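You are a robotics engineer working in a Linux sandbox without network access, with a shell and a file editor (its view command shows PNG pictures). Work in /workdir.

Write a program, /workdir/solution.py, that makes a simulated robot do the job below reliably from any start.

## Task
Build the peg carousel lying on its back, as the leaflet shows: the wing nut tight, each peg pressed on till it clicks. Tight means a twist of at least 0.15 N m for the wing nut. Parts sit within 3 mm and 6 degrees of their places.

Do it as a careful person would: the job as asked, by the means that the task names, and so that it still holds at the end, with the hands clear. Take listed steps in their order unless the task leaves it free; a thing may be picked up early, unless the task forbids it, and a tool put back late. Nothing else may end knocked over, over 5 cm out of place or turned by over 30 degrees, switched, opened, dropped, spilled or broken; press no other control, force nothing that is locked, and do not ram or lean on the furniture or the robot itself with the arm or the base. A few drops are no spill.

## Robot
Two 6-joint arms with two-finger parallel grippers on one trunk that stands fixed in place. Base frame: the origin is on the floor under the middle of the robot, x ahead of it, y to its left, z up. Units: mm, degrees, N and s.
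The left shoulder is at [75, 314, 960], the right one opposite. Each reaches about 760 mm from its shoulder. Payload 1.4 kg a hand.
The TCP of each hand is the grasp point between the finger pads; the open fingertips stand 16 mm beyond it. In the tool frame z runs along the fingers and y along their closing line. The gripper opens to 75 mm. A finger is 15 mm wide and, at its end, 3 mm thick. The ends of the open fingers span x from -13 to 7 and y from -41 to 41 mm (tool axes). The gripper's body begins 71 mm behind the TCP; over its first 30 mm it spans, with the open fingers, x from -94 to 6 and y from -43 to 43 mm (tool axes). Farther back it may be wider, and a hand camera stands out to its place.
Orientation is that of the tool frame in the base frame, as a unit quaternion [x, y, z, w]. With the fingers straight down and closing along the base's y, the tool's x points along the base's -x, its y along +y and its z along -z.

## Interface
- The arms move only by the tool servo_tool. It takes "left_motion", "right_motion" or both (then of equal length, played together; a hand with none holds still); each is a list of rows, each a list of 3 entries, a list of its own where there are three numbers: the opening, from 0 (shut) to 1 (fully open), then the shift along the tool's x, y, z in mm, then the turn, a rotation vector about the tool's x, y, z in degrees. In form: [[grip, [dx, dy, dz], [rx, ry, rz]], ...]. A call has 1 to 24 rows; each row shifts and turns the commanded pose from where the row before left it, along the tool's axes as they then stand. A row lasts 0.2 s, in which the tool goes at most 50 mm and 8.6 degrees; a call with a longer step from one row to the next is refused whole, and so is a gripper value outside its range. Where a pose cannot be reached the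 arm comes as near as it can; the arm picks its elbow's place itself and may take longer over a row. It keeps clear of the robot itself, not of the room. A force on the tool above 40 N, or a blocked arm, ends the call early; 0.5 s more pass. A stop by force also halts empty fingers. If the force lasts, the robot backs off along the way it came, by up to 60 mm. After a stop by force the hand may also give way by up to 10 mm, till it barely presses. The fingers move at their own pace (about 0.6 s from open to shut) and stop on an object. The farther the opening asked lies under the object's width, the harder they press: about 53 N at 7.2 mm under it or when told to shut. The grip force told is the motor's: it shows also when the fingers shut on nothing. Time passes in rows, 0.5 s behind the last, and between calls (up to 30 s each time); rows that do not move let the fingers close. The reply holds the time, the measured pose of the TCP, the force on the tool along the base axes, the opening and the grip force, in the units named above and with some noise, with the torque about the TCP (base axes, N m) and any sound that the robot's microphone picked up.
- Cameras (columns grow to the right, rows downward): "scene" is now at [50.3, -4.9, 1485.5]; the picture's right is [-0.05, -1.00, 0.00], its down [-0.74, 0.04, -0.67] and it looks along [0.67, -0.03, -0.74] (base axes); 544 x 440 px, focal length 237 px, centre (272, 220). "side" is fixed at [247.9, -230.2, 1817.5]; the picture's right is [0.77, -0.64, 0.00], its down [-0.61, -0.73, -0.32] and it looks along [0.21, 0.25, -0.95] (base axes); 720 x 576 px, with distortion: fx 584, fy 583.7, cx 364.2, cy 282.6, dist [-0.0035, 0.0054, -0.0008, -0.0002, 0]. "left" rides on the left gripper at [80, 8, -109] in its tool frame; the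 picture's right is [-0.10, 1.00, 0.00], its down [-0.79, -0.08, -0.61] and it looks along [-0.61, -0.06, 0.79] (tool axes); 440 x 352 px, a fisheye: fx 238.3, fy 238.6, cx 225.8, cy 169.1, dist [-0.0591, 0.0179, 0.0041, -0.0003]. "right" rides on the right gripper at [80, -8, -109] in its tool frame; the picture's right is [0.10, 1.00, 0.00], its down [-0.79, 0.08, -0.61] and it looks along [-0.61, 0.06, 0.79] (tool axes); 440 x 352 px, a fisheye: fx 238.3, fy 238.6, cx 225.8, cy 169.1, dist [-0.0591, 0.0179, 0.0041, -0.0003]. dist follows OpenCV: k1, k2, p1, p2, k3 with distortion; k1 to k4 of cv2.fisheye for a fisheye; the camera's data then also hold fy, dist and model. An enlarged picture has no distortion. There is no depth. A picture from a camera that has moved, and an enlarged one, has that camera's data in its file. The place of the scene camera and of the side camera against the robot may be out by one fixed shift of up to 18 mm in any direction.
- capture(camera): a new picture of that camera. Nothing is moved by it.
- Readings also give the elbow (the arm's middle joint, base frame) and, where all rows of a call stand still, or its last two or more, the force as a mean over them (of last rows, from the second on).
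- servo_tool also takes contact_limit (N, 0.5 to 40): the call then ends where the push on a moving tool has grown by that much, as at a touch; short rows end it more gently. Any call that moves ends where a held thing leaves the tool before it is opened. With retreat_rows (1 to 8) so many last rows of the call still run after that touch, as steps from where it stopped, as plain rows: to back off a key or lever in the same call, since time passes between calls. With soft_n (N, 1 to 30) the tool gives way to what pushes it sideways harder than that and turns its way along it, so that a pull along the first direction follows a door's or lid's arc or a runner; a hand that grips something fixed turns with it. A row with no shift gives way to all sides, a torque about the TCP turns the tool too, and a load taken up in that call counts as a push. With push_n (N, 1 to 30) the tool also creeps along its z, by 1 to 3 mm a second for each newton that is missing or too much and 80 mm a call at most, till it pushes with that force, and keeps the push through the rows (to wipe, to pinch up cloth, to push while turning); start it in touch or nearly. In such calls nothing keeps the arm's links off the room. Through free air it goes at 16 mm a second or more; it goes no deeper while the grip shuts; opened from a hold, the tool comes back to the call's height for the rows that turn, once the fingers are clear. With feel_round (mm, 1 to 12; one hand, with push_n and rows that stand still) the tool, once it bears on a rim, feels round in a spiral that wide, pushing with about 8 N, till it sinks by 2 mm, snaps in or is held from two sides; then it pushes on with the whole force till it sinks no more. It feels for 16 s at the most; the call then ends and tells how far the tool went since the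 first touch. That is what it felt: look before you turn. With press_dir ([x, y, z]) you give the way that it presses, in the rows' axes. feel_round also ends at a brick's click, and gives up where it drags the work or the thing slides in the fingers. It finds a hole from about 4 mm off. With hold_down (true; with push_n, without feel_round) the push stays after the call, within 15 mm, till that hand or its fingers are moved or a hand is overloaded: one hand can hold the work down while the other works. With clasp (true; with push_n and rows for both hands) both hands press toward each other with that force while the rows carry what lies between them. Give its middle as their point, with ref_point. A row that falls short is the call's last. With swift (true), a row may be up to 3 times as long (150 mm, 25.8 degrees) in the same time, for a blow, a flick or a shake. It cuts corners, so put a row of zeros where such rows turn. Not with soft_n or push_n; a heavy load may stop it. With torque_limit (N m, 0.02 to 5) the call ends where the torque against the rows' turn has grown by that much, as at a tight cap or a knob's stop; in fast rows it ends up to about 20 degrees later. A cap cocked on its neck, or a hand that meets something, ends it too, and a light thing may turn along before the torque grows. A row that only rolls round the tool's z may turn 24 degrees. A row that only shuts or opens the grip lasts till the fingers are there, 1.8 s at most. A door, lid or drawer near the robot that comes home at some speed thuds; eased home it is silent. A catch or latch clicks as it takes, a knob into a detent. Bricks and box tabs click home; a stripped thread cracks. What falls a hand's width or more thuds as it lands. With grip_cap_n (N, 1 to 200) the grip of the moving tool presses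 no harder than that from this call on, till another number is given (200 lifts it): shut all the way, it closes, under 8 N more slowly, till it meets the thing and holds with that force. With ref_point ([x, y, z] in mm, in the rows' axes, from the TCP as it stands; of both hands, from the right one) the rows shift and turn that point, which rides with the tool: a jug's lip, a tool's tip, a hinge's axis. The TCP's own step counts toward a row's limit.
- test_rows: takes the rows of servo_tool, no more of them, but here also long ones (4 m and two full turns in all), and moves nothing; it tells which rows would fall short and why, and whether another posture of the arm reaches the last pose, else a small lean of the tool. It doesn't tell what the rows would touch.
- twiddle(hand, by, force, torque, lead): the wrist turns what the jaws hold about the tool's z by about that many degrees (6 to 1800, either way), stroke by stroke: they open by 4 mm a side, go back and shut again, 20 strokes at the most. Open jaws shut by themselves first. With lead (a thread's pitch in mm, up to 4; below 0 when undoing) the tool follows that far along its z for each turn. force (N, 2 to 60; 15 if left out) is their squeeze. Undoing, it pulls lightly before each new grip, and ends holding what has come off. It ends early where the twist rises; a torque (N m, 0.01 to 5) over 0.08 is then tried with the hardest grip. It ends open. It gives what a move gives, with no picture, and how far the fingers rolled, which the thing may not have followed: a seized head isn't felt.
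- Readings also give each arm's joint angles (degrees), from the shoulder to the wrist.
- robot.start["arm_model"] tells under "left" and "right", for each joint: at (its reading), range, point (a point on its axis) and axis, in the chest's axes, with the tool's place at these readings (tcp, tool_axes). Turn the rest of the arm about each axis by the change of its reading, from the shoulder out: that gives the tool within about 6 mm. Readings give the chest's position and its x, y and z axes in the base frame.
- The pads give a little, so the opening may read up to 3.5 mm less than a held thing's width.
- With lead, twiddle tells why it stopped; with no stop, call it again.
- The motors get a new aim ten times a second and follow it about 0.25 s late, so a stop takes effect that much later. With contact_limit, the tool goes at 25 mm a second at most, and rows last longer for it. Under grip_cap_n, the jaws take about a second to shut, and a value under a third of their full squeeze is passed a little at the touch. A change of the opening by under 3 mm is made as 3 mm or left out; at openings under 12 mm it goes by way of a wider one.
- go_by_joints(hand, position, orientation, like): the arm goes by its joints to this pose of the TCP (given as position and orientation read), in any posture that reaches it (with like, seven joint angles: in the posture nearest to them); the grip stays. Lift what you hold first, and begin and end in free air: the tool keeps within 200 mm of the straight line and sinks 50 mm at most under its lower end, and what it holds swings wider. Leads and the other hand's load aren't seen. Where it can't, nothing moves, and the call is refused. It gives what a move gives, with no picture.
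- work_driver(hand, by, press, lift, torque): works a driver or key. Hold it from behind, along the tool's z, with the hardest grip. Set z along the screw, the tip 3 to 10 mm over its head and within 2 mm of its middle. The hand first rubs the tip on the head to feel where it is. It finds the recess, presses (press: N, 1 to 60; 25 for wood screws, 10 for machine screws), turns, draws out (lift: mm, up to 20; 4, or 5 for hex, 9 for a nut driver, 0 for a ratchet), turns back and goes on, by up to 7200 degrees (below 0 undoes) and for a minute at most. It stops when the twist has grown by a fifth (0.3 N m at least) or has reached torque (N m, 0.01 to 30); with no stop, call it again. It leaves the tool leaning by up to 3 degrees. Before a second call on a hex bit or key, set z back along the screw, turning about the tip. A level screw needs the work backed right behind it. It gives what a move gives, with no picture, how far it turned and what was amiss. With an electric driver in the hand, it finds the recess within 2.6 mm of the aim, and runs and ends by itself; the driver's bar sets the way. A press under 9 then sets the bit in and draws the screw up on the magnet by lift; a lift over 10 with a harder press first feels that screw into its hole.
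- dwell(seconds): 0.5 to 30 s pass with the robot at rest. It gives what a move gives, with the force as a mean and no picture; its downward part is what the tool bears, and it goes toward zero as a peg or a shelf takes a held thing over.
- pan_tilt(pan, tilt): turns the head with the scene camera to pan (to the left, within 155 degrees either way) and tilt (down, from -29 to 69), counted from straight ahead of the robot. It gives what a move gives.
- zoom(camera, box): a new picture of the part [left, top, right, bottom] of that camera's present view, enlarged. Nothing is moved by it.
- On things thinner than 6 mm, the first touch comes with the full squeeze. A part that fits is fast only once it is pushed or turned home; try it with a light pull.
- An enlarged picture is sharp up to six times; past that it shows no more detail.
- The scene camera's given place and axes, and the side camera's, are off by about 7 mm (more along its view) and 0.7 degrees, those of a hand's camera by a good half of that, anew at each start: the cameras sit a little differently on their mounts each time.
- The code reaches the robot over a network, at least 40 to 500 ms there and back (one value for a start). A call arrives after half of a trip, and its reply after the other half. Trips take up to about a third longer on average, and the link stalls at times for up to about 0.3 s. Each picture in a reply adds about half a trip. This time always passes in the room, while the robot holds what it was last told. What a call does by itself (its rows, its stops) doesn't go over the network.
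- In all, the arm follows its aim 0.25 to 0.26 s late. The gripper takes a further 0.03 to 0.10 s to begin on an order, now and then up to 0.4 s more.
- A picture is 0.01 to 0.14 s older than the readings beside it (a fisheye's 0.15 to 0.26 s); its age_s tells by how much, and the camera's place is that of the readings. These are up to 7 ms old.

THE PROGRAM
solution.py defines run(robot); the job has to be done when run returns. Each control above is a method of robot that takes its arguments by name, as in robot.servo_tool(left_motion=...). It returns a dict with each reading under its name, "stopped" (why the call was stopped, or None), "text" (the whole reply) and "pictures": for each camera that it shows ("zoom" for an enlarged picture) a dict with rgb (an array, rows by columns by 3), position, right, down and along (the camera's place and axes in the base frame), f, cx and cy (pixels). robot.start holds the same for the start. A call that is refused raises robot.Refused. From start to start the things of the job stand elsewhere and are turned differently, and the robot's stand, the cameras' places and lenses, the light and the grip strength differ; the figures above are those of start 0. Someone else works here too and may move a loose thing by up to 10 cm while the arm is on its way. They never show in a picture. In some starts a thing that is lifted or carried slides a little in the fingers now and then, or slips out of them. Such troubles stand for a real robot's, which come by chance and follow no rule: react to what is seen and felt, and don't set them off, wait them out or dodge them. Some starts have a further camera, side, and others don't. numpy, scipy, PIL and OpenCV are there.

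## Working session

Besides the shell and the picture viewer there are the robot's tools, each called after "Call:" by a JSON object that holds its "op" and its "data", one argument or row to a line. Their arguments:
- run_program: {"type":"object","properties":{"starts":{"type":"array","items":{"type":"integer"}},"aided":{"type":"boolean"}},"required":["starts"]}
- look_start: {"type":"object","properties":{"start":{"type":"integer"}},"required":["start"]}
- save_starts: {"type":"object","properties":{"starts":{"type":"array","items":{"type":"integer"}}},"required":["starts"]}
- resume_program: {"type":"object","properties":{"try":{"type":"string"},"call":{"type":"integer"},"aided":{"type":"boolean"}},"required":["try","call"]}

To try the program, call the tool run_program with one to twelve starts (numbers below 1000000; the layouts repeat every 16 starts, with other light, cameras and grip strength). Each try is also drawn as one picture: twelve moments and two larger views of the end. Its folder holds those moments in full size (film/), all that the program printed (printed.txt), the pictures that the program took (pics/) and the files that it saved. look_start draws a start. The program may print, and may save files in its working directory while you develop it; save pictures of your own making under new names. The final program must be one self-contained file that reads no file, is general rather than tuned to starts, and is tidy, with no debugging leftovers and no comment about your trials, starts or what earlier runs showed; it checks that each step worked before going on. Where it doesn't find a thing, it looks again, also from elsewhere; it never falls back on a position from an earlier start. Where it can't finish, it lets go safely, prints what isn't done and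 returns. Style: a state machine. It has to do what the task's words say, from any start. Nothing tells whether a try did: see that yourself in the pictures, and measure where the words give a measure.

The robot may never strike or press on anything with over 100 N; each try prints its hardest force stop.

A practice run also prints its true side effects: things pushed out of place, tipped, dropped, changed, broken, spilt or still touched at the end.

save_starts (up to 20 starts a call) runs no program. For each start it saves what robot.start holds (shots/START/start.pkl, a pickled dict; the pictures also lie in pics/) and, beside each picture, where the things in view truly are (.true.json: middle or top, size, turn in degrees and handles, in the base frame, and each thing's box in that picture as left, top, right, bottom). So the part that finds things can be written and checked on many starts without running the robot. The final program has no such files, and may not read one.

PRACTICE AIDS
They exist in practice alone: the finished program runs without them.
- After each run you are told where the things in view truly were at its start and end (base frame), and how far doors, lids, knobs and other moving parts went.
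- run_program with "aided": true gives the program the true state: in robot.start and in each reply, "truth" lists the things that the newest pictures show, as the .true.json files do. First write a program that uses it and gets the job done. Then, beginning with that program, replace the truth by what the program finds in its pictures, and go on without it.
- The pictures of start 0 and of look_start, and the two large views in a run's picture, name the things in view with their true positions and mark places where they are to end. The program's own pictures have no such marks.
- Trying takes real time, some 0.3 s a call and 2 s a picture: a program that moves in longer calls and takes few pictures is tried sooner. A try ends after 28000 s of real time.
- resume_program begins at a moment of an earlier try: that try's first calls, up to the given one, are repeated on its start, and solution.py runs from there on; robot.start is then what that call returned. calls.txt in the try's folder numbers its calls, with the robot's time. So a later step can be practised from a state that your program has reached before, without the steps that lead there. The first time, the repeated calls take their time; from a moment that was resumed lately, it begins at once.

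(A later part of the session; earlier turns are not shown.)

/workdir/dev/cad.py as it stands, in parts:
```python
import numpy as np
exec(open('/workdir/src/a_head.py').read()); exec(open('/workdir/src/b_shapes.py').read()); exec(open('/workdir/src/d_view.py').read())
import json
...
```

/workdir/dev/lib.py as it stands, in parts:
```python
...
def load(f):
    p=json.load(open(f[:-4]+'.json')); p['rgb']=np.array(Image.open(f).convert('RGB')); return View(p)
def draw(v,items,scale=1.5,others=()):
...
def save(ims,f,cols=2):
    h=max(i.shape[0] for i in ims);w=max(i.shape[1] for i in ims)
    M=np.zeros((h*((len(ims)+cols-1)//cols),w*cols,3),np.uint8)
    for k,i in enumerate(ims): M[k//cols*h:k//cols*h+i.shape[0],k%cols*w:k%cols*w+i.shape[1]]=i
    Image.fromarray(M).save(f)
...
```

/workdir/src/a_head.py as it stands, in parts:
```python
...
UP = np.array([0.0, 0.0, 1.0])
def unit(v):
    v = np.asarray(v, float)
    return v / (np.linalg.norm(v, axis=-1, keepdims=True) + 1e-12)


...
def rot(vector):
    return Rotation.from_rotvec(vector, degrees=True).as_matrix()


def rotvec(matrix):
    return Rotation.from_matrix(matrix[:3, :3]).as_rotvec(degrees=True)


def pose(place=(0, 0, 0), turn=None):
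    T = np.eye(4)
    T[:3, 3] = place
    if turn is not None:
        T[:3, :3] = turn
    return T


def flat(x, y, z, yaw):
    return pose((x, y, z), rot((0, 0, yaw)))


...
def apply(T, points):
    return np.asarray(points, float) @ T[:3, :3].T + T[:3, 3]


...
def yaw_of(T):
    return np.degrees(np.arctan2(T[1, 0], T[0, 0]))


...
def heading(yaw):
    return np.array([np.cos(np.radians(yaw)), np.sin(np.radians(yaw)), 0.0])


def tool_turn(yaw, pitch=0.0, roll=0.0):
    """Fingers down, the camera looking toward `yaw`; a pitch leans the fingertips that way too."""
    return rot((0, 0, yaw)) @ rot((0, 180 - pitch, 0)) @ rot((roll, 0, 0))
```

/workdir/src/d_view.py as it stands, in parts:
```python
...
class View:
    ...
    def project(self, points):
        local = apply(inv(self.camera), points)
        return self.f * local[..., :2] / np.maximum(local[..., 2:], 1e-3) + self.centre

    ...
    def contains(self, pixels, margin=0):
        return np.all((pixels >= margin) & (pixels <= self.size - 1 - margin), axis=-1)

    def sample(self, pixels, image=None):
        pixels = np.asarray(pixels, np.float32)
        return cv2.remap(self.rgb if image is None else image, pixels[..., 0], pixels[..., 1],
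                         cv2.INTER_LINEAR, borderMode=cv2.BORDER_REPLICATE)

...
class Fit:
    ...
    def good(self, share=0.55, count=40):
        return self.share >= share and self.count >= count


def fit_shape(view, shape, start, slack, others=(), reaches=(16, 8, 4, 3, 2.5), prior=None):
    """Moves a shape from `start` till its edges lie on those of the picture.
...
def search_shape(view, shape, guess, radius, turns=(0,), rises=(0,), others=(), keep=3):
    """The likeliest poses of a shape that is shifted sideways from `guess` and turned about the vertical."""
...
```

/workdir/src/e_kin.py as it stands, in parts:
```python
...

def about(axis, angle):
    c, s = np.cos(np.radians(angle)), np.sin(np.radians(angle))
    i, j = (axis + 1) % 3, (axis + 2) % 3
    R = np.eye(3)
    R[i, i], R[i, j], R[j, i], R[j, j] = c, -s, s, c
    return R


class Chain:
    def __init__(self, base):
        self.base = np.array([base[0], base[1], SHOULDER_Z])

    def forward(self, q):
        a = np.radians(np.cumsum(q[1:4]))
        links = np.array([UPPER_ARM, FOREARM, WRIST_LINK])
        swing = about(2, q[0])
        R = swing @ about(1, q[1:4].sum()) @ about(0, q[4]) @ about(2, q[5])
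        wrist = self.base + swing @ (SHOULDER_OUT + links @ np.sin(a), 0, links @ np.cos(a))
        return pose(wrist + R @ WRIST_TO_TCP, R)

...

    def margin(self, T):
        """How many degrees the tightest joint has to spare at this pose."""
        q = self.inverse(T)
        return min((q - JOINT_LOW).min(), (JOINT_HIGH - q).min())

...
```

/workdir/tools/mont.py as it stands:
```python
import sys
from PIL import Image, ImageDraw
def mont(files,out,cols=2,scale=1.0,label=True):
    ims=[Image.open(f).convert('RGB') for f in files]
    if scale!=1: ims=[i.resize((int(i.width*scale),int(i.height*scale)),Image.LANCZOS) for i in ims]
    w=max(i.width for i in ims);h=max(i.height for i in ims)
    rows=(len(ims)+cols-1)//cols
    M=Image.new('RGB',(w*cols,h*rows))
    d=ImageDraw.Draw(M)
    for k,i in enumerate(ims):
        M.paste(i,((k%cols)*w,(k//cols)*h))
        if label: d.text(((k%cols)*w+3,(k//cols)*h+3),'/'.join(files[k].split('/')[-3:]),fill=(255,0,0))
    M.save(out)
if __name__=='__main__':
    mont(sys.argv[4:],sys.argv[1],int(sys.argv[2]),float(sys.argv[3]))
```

Call:
{"op": "run_program", "data": {
  "starts": [7,12],
  "aided": true
}}

```text
start 7: the program ran to its end; ended at 16 s after 10 calls; force stops 0; side effects: none; picture: runs/014_start7/film.png
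truly, at the start (base frame, mm): carousel hub middle [427.0, -163.0, 761.0], turned 138.0 degrees; carousel arm middle [271.0, 167.0, 758.0], turned -97.0 degrees; carousel arm middle [314.0, 162.0, 758.0], turned -97.0 degrees; carousel arm middle [357.0, 157.0, 758.0], turned -97.0 degrees; carousel arm middle [400.0, 152.0, 758.0], turned -97.0 degrees; carousel arm middle [442.0, 146.0, 758.0], turned -97.0 degrees; carousel arm middle [485.0, 141.0, 758.0], turned -97.0 degrees; locking disc middle [450.0, -370.0, 749.0], turned -90.0 degrees; swivel peg middle [290.0, -345.0, 781.0], turned -90.0 degrees; swivel peg middle [290.0, -420.0, 781.0], turned -90.0 degrees; swivel peg middle [290.0, -495.0, 781.0], turned -90.0 degrees; swivel peg middle [360.0, -345.0, 781.0], turned -90.0 degrees; swivel peg middle [360.0, -420.0, 781.0], turned -90.0 degrees; swivel peg middle [360.0, -495.0, 781.0], turned -90.0 degrees; wing nut middle [450.0, -475.0, 755.0], turned -90.0 degrees; peg tray middle [375.0, -420.0, 746.0], turned -90.0 degrees
truly, at the end (base frame, mm): carousel hub middle [427.0, -163.0, 761.0], turned 138.0 degrees; carousel arm middle [271.0, 167.0, 758.0], turned -97.0 degrees; carousel arm middle [314.0, 162.0, 758.0], turned -97.0 degrees; carousel arm middle [357.0, 157.0, 758.0], turned -97.0 degrees; carousel arm middle [400.0, 152.0, 758.0], turned -97.0 degrees; carousel arm middle [442.0, 146.0, 758.0], turned -97.0 degrees; carousel arm middle [485.0, 141.0, 758.0], turned -97.0 degrees; locking disc middle [450.0, -370.0, 749.0], turned -90.0 degrees; swivel peg middle [290.0, -345.0, 781.0], turned -90.0 degrees; swivel peg middle [290.0, -420.0, 781.0], turned -90.0 degrees; swivel peg middle [290.0, -495.0, 781.0], turned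 -90.0 degrees; swivel peg middle [360.0, -345.0, 781.0], turned -90.0 degrees; swivel peg middle [360.0, -420.0, 781.0], turned -90.0 degrees; swivel peg middle [360.0, -495.0, 781.0], turned -90.0 degrees; wing nut middle [450.0, -475.0, 755.0], turned -90.0 degrees; peg tray middle [375.0, -420.0, 746.0], turned -90.0 degrees
  lag F [-0.9 -1.   0.5] w 74.9 off [ 0.09  0.25  0.03 -0.03  0.04  0.07]  []
  lag F [ 0.3 -0.6 -0.2] w 74.9 off [-0.07  0.04  0.16  0.05 -0.04 -0.04]  []

start 12: the program ran to its end; ended at 18 s after 10 calls; force stops 0; side effects: none; picture: runs/014_start12/film.png
truly, at the start (base frame, mm): carousel hub middle [529.0, -46.0, 761.0], turned -88.0 degrees; carousel arm middle [412.0, 195.0, 758.0], turned -58.0 degrees; carousel arm middle [448.0, 217.0, 758.0], turned -58.0 degrees; carousel arm middle [485.0, 240.0, 758.0], turned -58.0 degrees; carousel arm middle [522.0, 262.0, 758.0], turned -58.0 degrees; carousel arm middle [558.0, 285.0, 758.0], turned -58.0 degrees; carousel arm middle [595.0, 307.0, 758.0], turned -58.0 degrees; locking disc middle [573.0, -270.0, 749.0], turned -96.0 degrees; swivel peg middle [417.0, -228.0, 781.0], turned -96.0 degrees; swivel peg middle [409.0, -303.0, 781.0], turned -96.0 degrees; swivel peg middle [401.0, -377.0, 781.0], turned -96.0 degrees; swivel peg middle [486.0, -235.0, 781.0], turned -96.0 degrees; swivel peg middle [478.0, -310.0, 781.0], turned -96.0 degrees; swivel peg middle [471.0, -385.0, 781.0], turned -96.0 degrees; wing nut middle [562.0, -374.0, 755.0], turned -96.0 degrees; peg tray middle [493.0, -312.0, 746.0], turned -96.0 degrees
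truly, at the end (base frame, mm): carousel hub middle [529.0, -46.0, 761.0], turned -88.0 degrees; carousel arm middle [412.0, 195.0, 758.0], turned -58.0 degrees; carousel arm middle [448.0, 217.0, 758.0], turned -58.0 degrees; carousel arm middle [485.0, 240.0, 758.0], turned -58.0 degrees; carousel arm middle [522.0, 262.0, 758.0], turned -58.0 degrees; carousel arm middle [558.0, 285.0, 758.0], turned -58.0 degrees; carousel arm middle [595.0, 307.0, 758.0], turned -58.0 degrees; locking disc middle [573.0, -270.0, 749.0], turned -96.0 degrees; swivel peg middle [417.0, -228.0, 781.0], turned -96.0 degrees; swivel peg middle [409.0, -303.0, 781.0], turned -96.0 degrees; swivel peg middle [401.0, -377.0, 781.0], turned -96.0 degrees; swivel peg middle [486.0, -235.0, 781.0], turned -96.0 degrees; swivel peg middle [478.0, -310.0, 781.0], turned -96.0 degrees; swivel peg middle [471.0, -385.0, 781.0], turned -96.0 degrees; wing nut middle [562.0, -374.0, 755.0], turned -96.0 degrees; peg tray middle [493.0, -312.0, 746.0], turned -96.0 degrees
  lag F [ 0.1  0.7 -1.3] w 75.0 off [ 0.04  0.03  0.27 -0.02  0.15  0.24]  []
  lag F [-1.2  1.4 -1.2] w 75.0 off [ 0.02  0.22  0.1   0.03 -0.01  0.08]  []
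```

```bash
cd /workdir; python tools/mont.py v/a.png 4 0.8 runs/014*/pics/*zoom.png runs/015*/pics/*zoom.png; cat runs/014*/calls.txt
```

```text
1 1.2 s go_by_joints
2 6.6 s servo_tool
3 7.9 s go_by_joints
4 13.4 s servo_tool
5 14.9 s pan_tilt
6 15.2 s capture
7 15.8 s zoom
8 16.4 s zoom
9 16.9 s zoom
10 17.4 s zoom
1 1.8 s go_by_joints
2 7.0 s servo_tool
3 8.2 s go_by_joints
4 13.4 s servo_tool
5 14.8 s pan_tilt
6 14.9 s capture
7 15.1 s zoom
8 15.4 s zoom
9 15.6 s zoom
10 15.8 s zoomTraceback (most recent call last):
  File "/workdir/tools/mont.py", line 15, in <module>
    mont(sys.argv[4:],sys.argv[1],int(sys.argv[2]),float(sys.argv[3]))
    ~~~~^^^^^^^^^^^^^^^^^^^^^^^^^^^^^^^^^^^^^^^^^^^^^^^^^^^^^^^^^^^^^^
  File "/workdir/tools/mont.py", line 4, in mont
    ims=[Image.open(f).convert('RGB') for f in files]
         ~~~~~~~~~~^^^
    fp = builtins.open(filename, "rb")
FileNotFoundError: [Errno 2] No such file or directory: 'runs/015*/pics/*zoom.png'
```

View /workdir/v/a.png

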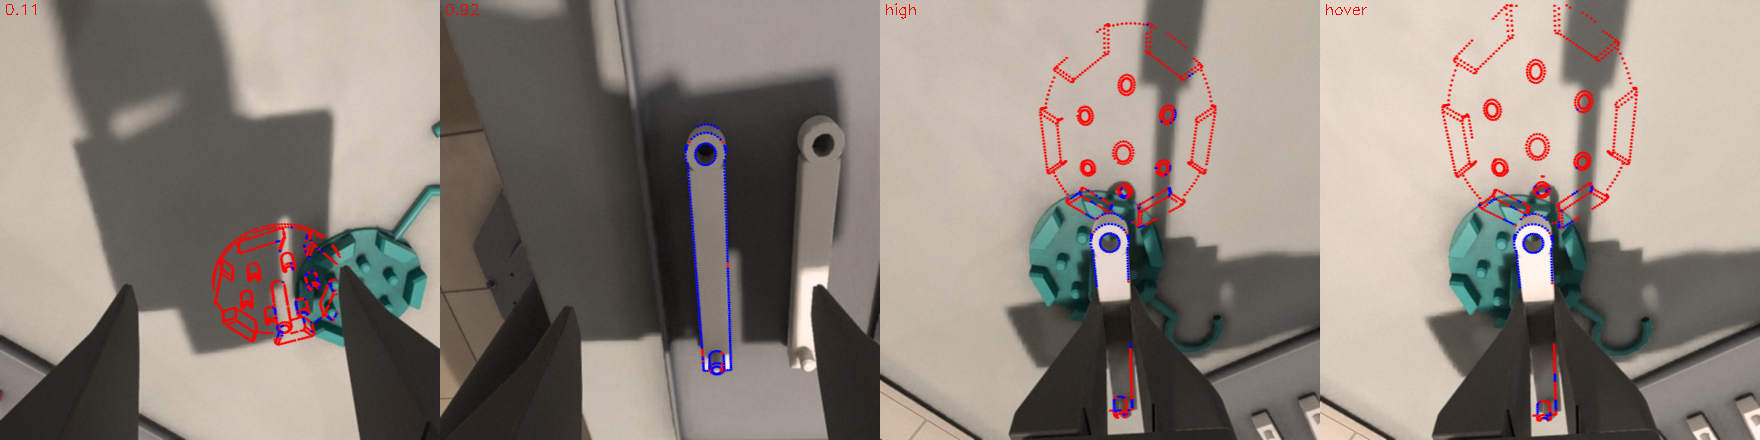

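```bash
cd /workdir; python tools/mont.py v/a.png 4 0.8 runs/014*/pics/*zoom.png
```

```text
(no output)
```

View /workdir/v/a.png

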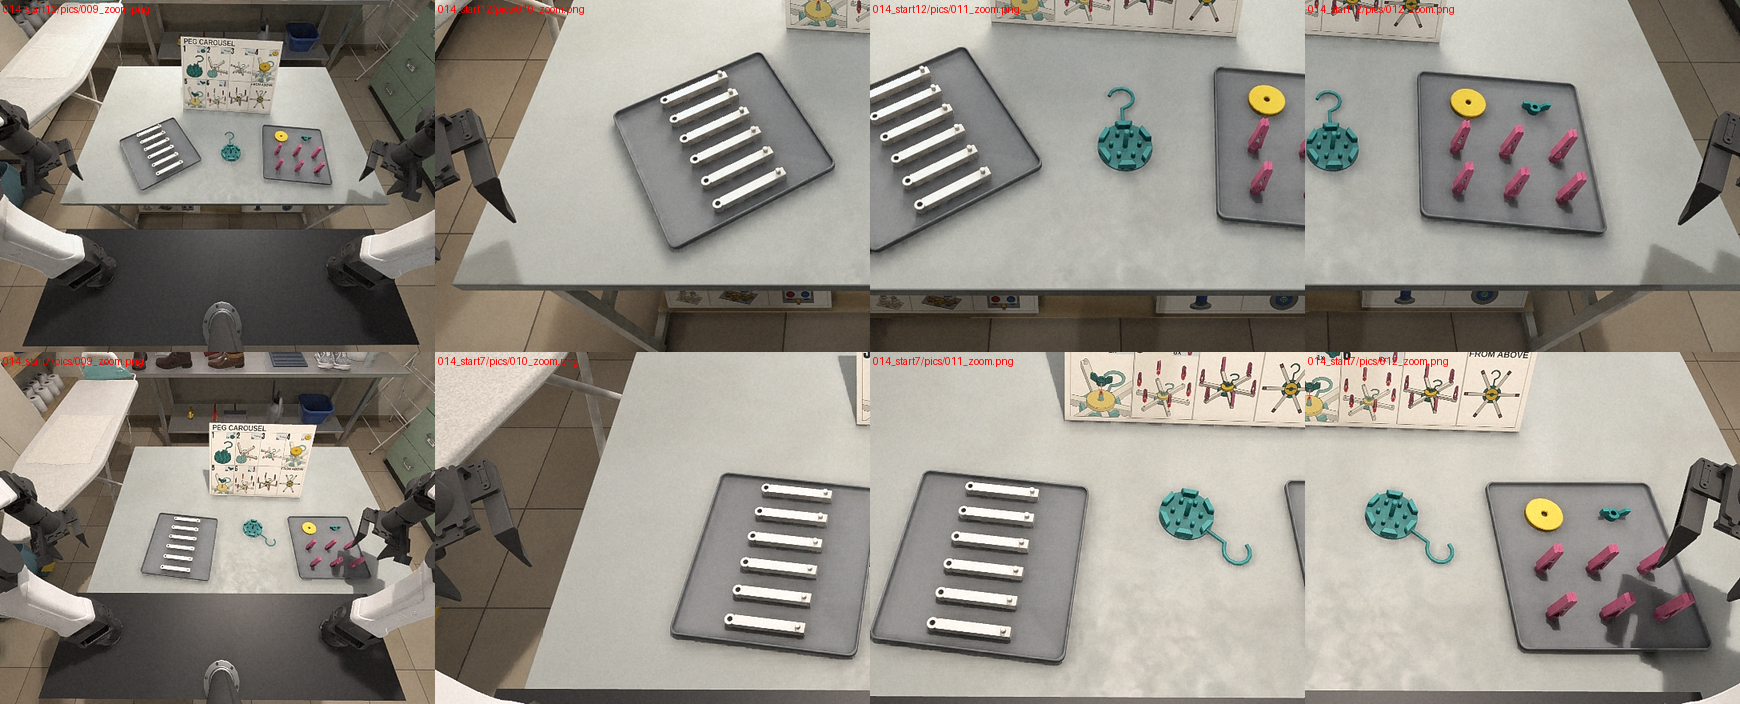

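```bash
cd /workdir; cat > src/g_find.py <<'E'
# ---------------------------------------------------------------------------------------------
# Finding things in a picture without knowing where they are
# ---------------------------------------------------------------------------------------------
WORK_AREA = ((130.0, 720.0), (-620.0, 620.0))
TRAY_HALF = 133.0
CELL = 2.0


def plan_of(view, z, image):
    """A picture redrawn from above at height z: its values, where it has any, and the cells' places."""
    x, y = np.meshgrid(*(np.arange(low, high, CELL) for low, high in WORK_AREA), indexing="ij")
    places = np.dstack([x, y, np.full(x.shape, z)])
    pixels = view.project(places)
    inside = view.contains(pixels, 2)
    window = ndimage.find_objects(inside.astype(int))
    window = window[0] if window else (slice(0, 4), slice(0, 4))
    return view.sample(pixels[window], np.float32(image)), inside[window], places[window]


def peaks(score, least, apart, most):
    score = score.copy()
    rows, columns = np.indices(score.shape)
    for _ in range(most):
        best = np.unravel_index(score.argmax(), score.shape)
        if score[best] < least:
            return
        yield best
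        score[np.hypot(rows - best[0], columns - best[1]) < apart / CELL] = -np.inf


def find_rectangles(view, z, half, lighter, yaws, least, apart, most):
    """Poses of rectangles at height z that are lighter, or else darker, than what is round them."""
    light, inside, places = plan_of(view, z, np.log(cv2.GaussianBlur(view.rgb.mean(2), (0, 0), 0.7) + 20))
    slopes = np.array(np.gradient(cv2.GaussianBlur(light, (0, 0), 0.8))) * inside
    slopes /= np.linalg.norm(slopes, axis=0) + 0.03
    reach = int(np.hypot(*half) / CELL) + 3
    offsets = np.dstack(np.mgrid[-reach:reach + 1, -reach:reach + 1]) * CELL
    scores = []
    for yaw in yaws:
        body = np.clip((half - np.abs(offsets @ about(2, yaw)[:2, :2])).min(2) / CELL + 0.5, 0, 1)
        outline = np.array(np.gradient(body))
        outline /= np.linalg.norm(outline, axis=0).sum() * (1 if lighter else -1)
        scores.append(sum(cv2.filter2D(np.float32(s), -1, np.float32(o), borderType=cv2.BORDER_CONSTANT)
                          for s, o in zip(slopes, outline)))
    return [flat(*places[cell], yaws[np.argmax([s[cell] for s in scores])])
            for cell in peaks(np.max(scores, axis=0), least, apart, most)]


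def find_trays(view):
    return find_rectangles(view, TABLE_Z + 10, (TRAY_HALF, TRAY_HALF), False, np.arange(0, 90, 3), 0.2, 260, 2)


def find_table_edge(view):
    """How far ahead the light table top begins."""
    light, inside, places = plan_of(view, TABLE_Z, np.log(view.rgb.mean(2) + 20))
    middle = np.abs(places[0, :, 1]) < 160
    profile = np.median(light[:, middle], axis=1)
    level = np.percentile(profile[inside[:, middle].all(1) & (places[:, 0, 0] > 380)], 70)
    on_top = ndimage.binary_opening(ndimage.binary_closing(profile > level - 0.45, np.ones(2)), np.ones(30))
    return places[on_top.argmax(), 0, 0]


def colour_mask(view, colour):
    smooth = cv2.GaussianBlur(view.rgb, (0, 0), 0.8)
    lit = smooth[smooth.mean(2) >= np.median(smooth.mean(2))]
    smooth /= np.median(lit / (lit.mean(1, keepdims=True) + 1), axis=0)
    chroma = smooth - smooth.mean(2, keepdims=True)
    tint = chroma @ unit(CHROMA[colour])
    return (tint > 0.09 * (smooth.mean(2) + 40)) & (tint > 0.85 * np.linalg.norm(chroma, axis=2))


def seeds(view, shape):
    """Places that look like this kind of part, each with the ways it may be turned."""
    if shape is ARM:
        bars = find_rectangles(view, TRAY_Z + ARM_TOP, (56.0, 7.0), True, np.arange(0, 180, 5), 0.2, 24, 9)
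        return [(T[:3, 3], yaw_of(T) + np.array([0, 180])) for T in bars]
    size, least, most, yaws = {HUB: (20, 0.2, 2, range(0, 60, 12)), DISC: (12, 0.4, 2, [0]),
                               NUT: (7, 0.25, 4, range(0, 180, 20)), PEG: (10, 0.25, 9, range(0, 180, 30))}[shape]
    mask, inside, places = plan_of(view, TRAY_Z + shape.middle[2], colour_mask(view, shape.colour))
    density = cv2.GaussianBlur(mask * inside, (0, 0), size / CELL, borderType=cv2.BORDER_CONSTANT)
    tops = np.where(density >= ndimage.maximum_filter(density, 5), density, 0)
    return [(places[cell], yaws) for cell in peaks(tops, least, 2.5 * size, most)]


def face_hook(view, hub):
    """Of the six turns in which the hub's body looks alike, the one that has the hook where it is."""
    mask = np.float32(cv2.dilate(np.uint8(colour_mask(view, TEAL)), np.ones((3, 3))))
    options = [hub @ flat(0, 0, 0, yaw) for yaw in range(0, 360, 60)]
    shank = np.outer(np.arange(48, 72, 2), heading(HOOK_YAW)) + 3 * UP
    shares = view.sample([view.project(apply(T, shank)) for T in options], mask).mean(1)
    return options[shares.argmax()] if np.diff(np.sort(shares))[-1] > 0.3 else None


def spot(view, shape, floor_at, others=(), known=()):
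    """The upright parts of one kind that a picture shows, but for those at known places."""
    found = []
    for place, yaws in seeds(view, shape):
        taken = list(known) + [apply(fit.T, shape.middle) for fit in found]
        if any(np.linalg.norm((place - other)[:2]) < 20 for other in taken):
            continue
        guess = flat(place[0], place[1], floor_at(place), 0) @ pose(-shape.middle * (1, 1, 0))
        around = list(others) + [(shape, fit.T) for fit in found]
        starts = search_shape(view, shape, guess, 14, yaws, others=around, keep=2)
        fits = [fit_shape(view, shape, T, (8, 8, 3, 1.5, 1.5, 20), around, reaches=(6, 4, 3, 2.5)) for T in starts]
        best = max(fits, key=lambda fit: fit.share, default=Fit(guess))
        print('   seed', shape.colour, place, [(round(f.share, 2), f.count) for f in fits])  # dbg
        if best.good() and all(np.linalg.norm((apply(best.T, shape.middle) - other)[:2]) > 12 for other in taken):
            found.append(best)
    return found


E
python - <<'E'
s=open('/workdir/src/e_kin.py').read()
a=s.index("def about("); b=s.index("class Chain")
ab=s[a:b]; open('/workdir/src/e_kin.py','w').write(s[:a]+s[b:])
s=open('/workdir/src/a_head.py').read()
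s=s.replace("def rotvec(",ab+"def rotvec(").replace("rot((0, 0, yaw)) @ rot((0, 180 - pitch, 0)) @ rot((roll, 0, 0))","about(2, yaw) @ about(1, 180 - pitch) @ about(0, roll)").replace("pose((x, y, z), rot((0, 0, yaw)))","pose((x, y, z), about(2, yaw))")
open('/workdir/src/a_head.py','w').write(s)
E
cat > dev/t_survey.py <<'E'
import sys; sys.path.insert(0,'/workdir/dev')
from lib import *
import glob
ims=[]
for d in sys.argv[1:]:
    V=[load(f) for f in sorted(glob.glob(d+'/pics/*zoom.png'))[:4]]
    t=time.time(); tr=find_trays(V[0]); print([(T[:2,3],yaw_of(T).round()) for T in tr],find_table_edge(V[0]),time.time()-t)
    items=[]
    for sh in (HUB,DISC,NUT,PEG,ARM):
        got=[]; t=time.time()
        for v in (V[2],V[1],V[3]):
            got+=spot(v,sh,lambda p:TABLE_Z if sh is HUB else TRAY_Z,items,[apply(f.T,sh.middle) for f in got])
        print(sh.colour,[(apply(f.T,sh.middle)[:2].round().tolist(),int(yaw_of(f.T))) for f in got],round(time.time()-t,1))
        if sh is HUB: print('hook',yaw_of(face_hook(V[2],got[0].T))-60)
        items+=[(sh,f.T) for f in got]
    ims+=[draw(v,items,1) for v in V[1:]]
save(ims,'v/a.png',3)
E
python dev/t_survey.py runs/014_start7 runs/014_start12 | grep -v seed;  python dev/t_survey.py runs/014_start7 | grep seed | cut -c9-70 | paste - - - 
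```

```text
[(array([ 396., -432.]), np.float64(0.0)), (array([402., 142.]), np.float64(84.0))] 204.0 0.7103302478790283
1 [([469.0, -149.0], 17)] 0.5
hook -222.18313315593028
3 [([466.0, -384.0], -11), ([686.0, -20.0], -12)] 0.6
1 [([466.0, -491.0], 90)] 0.9
2 [([304.0, -433.0], 89), ([304.0, -509.0], 88), ([375.0, -435.0], 91), ([375.0, -359.0], 91), ([304.0, -358.0], 89), ([374.0, -508.0], 100)] 0.9
4 [([505.0, 130.0], -97), ([288.0, 156.0], -97), ([461.0, 135.0], -97), ([331.0, 150.0], -97), ([417.0, 140.0], -97), ([374.0, 145.0], -97), ([263.0, 145.0], 82)] 3.7
[(array([ 506., -330.]), np.float64(84.0)), (array([498., 242.]), np.float64(30.0))] 276.0 0.7810747623443604
1 [([494.0, -57.0], 31)] 0.6
hook -88.14216024215658
3 [([581.0, -286.0], -17)] 0.7
1 [([570.0, -394.0], 84), ([558.0, -62.0], 155)] 0.7
2 [([421.0, -245.0], 83), ([493.0, -252.0], 83), ([476.0, -405.0], 85), ([412.0, -321.0], 85), ([485.0, -329.0], 85), ([404.0, -397.0], 86)] 0.9
4 [([450.0, 214.0], -59), ([412.0, 191.0], -59), ([488.0, 237.0], -59), ([526.0, 260.0], -59), ([566.0, 284.0], -59), ([607.0, 309.0], -58), ([598.0, 320.0], 121), ([245.0, -246.0], -89)] 3.7
1 [ 456.   -144.    765.95] [(np.float64(0.89), 717), (np.floa	1 [ 458.   -482.    765.95] [(np.float64(0.16), 925), (np.floa	3 [688. -22. 749.] [(np.float64(0.55), 277), (np.float64(0.52)
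3 [610. 532. 749.] [(np.float64(0.25), 298), (np.float64(0.21)	3 [664. 576. 749.] [(np.float64(0.26), 294), (np.float64(0.26)	3 [ 466. -386.  749.] [(np.float64(0.91), 285), (np.float64(0.
3 [690. -34. 749.] [(np.float64(0.73), 129), (np.float64(0.59)	1 [ 456. -148.  755.] []	1 [ 384. -210.  755.] [(np.float64(0.33), 181), (np.float64(0.
1 [ 418. -192.  755.] [(np.float64(0.51), 166), (np.float64(0.	1 [658. -44. 755.] [(np.float64(0.53), 177), (np.float64(0.43)	1 [ 456. -148.  755.] []
1 [ 464. -486.  755.] [(np.float64(0.97), 163), (np.float64(0.	1 [ 384. -210.  755.] [(np.float64(0.4), 180), (np.float64(0.3	1 [ 418. -192.  755.] [(np.float64(0.42), 159), (np.float64(0.
2 [ 304. -434.  781.] [(np.float64(0.87), 153), (np.float64(0.	2 [ 302. -506.  781.] [(np.float64(0.85), 156), (np.float64(0.	2 [ 372. -430.  781.] [(np.float64(0.94), 150), (np.float64(0.
2 [ 374. -358.  781.] [(np.float64(0.93), 175), (np.float64(0.	2 [ 304. -358.  781.] [(np.float64(0.94), 161), (np.float64(0.	2 [ 366. -496.  781.] [(np.float64(0.69), 152), (np.float64(0.
4 [504.  130.  761.4] [(np.float64(0.96), 342), (np.float64(0.	4 [288.  156.  761.4] [(np.float64(0.94), 293), (np.float64(0.	4 [460.  134.  761.4] [(np.float64(0.96), 316), (np.float64(0.
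4 [330.  150.  761.4] [(np.float64(0.96), 299), (np.float64(0.	4 [416.  140.  761.4] [(np.float64(0.96), 306), (np.float64(0.	4 [374.  146.  761.4] [(np.float64(0.95), 302), (np.float64(0.
4 [500.  106.  761.4] [(np.float64(0.69), 286), (np.float64(0.	4 [264.  150.  761.4] [(np.float64(0.75), 277), (np.float64(0.	4 [506.  154.  761.4] [(np.float64(0.63), 287), (np.float64(0.
4 [500.  106.  761.4] [(np.float64(0.7), 306), (np.float64(0.6	4 [506.  154.  761.4] [(np.float64(0.65), 318), (np.float64(0.	4 [ 478.  -586.   761.4] [(np.float64(0.47), 316), (np.float64
4 [ 204.  -412.   761.4] [(np.float64(0.35), 306), (np.float64	4 [ 452.  -570.   761.4] [(np.float64(0.4), 307), (np.float64(	4 [ 260.  -356.   761.4] [(np.float64(0.51), 293), (np.float64
4 [ 204.  -248.   761.4] [(np.float64(0.39), 293), (np.float64	4 [ 204.  -314.   761.4] [(np.float64(0.38), 281), (np.float64	4 [ 204.  -388.   761.4] [(np.float64(0.35), 306), (np.float64
4 [ 258.  -390.   761.4] [(np.float64(0.45), 310), (np.float64	4 [ 386.  -560.   761.4] [(np.float64(0.32), 319), (np.float64	
```

```bash
cd /workdir; python - <<'E'
s=open('src/e_kin.py').read()
s=s.replace("""    def margin(self, T):""",'''    def torques(self, q, force, twist=(0, 0, 0), point=(0, 0, 0)):
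        """The joint torques (N m) with which the tool exerts a force at a point of its own, and a twist."""
        T = self.forward(q)
        moved = [self.forward(q + 0.1 * step) for step in np.eye(6)]
        return np.array([(apply(M, point) - apply(T, point)) @ force / 1000
                         + np.radians(rotvec(M @ inv(T))) @ twist for M in moved]) / np.radians(0.1)

    def margin(self, T):''')
open('src/e_kin.py','w').write(s)
import sys; sys.path.insert(0,'/workdir/dev')
from lib import *
for d in ('014_start7','014_start12'):
    for side,q,qa,F,M in pickle.load(open(f'runs/{d}/out.pkl','rb'))['k'][::2]:
        c=Chain((60,300 if side=='left' else -300)); t=c.torques(q,F,np.array(M)); print(q-qa,t,t/np.radians(q-qa))
c=Chain((60,300)); print(c.torques(np.array([-35,70,40,65,0,0.]),np.array([0,0,-20.])))
E
```

```text
[-0.19  1.51 -1.05  1.17 -0.96 -1.93] [ 0.13 -0.18 -1.32 -1.02 -0.1  -0.03] [-38.14  -6.84  71.56 -49.83   6.19   0.93]
[ 0.27 -0.78 -0.68  1.28  0.18 -1.27] [-0.24 -0.51 -0.55  0.05  0.12 -0.1 ] [-51.79  37.45  45.69   2.17  36.36   4.48]
[-0.35 -0.16 -0.96  3.43 -0.34  4.74] [-0.06 -0.01 -0.05  0.06 -0.03  0.05] [9.71 4.24 3.08 1.   4.22 0.59]
[-0.22 -0.58 -0.4   2.43  0.04 -4.95] [-0.19 -0.38 -0.32  0.1   0.18 -0.09] [ 50.09  38.01  45.87   2.29 249.8    1.05]
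[ 0.    9.24  4.28 -0.46 -0.   -0.  ]
```

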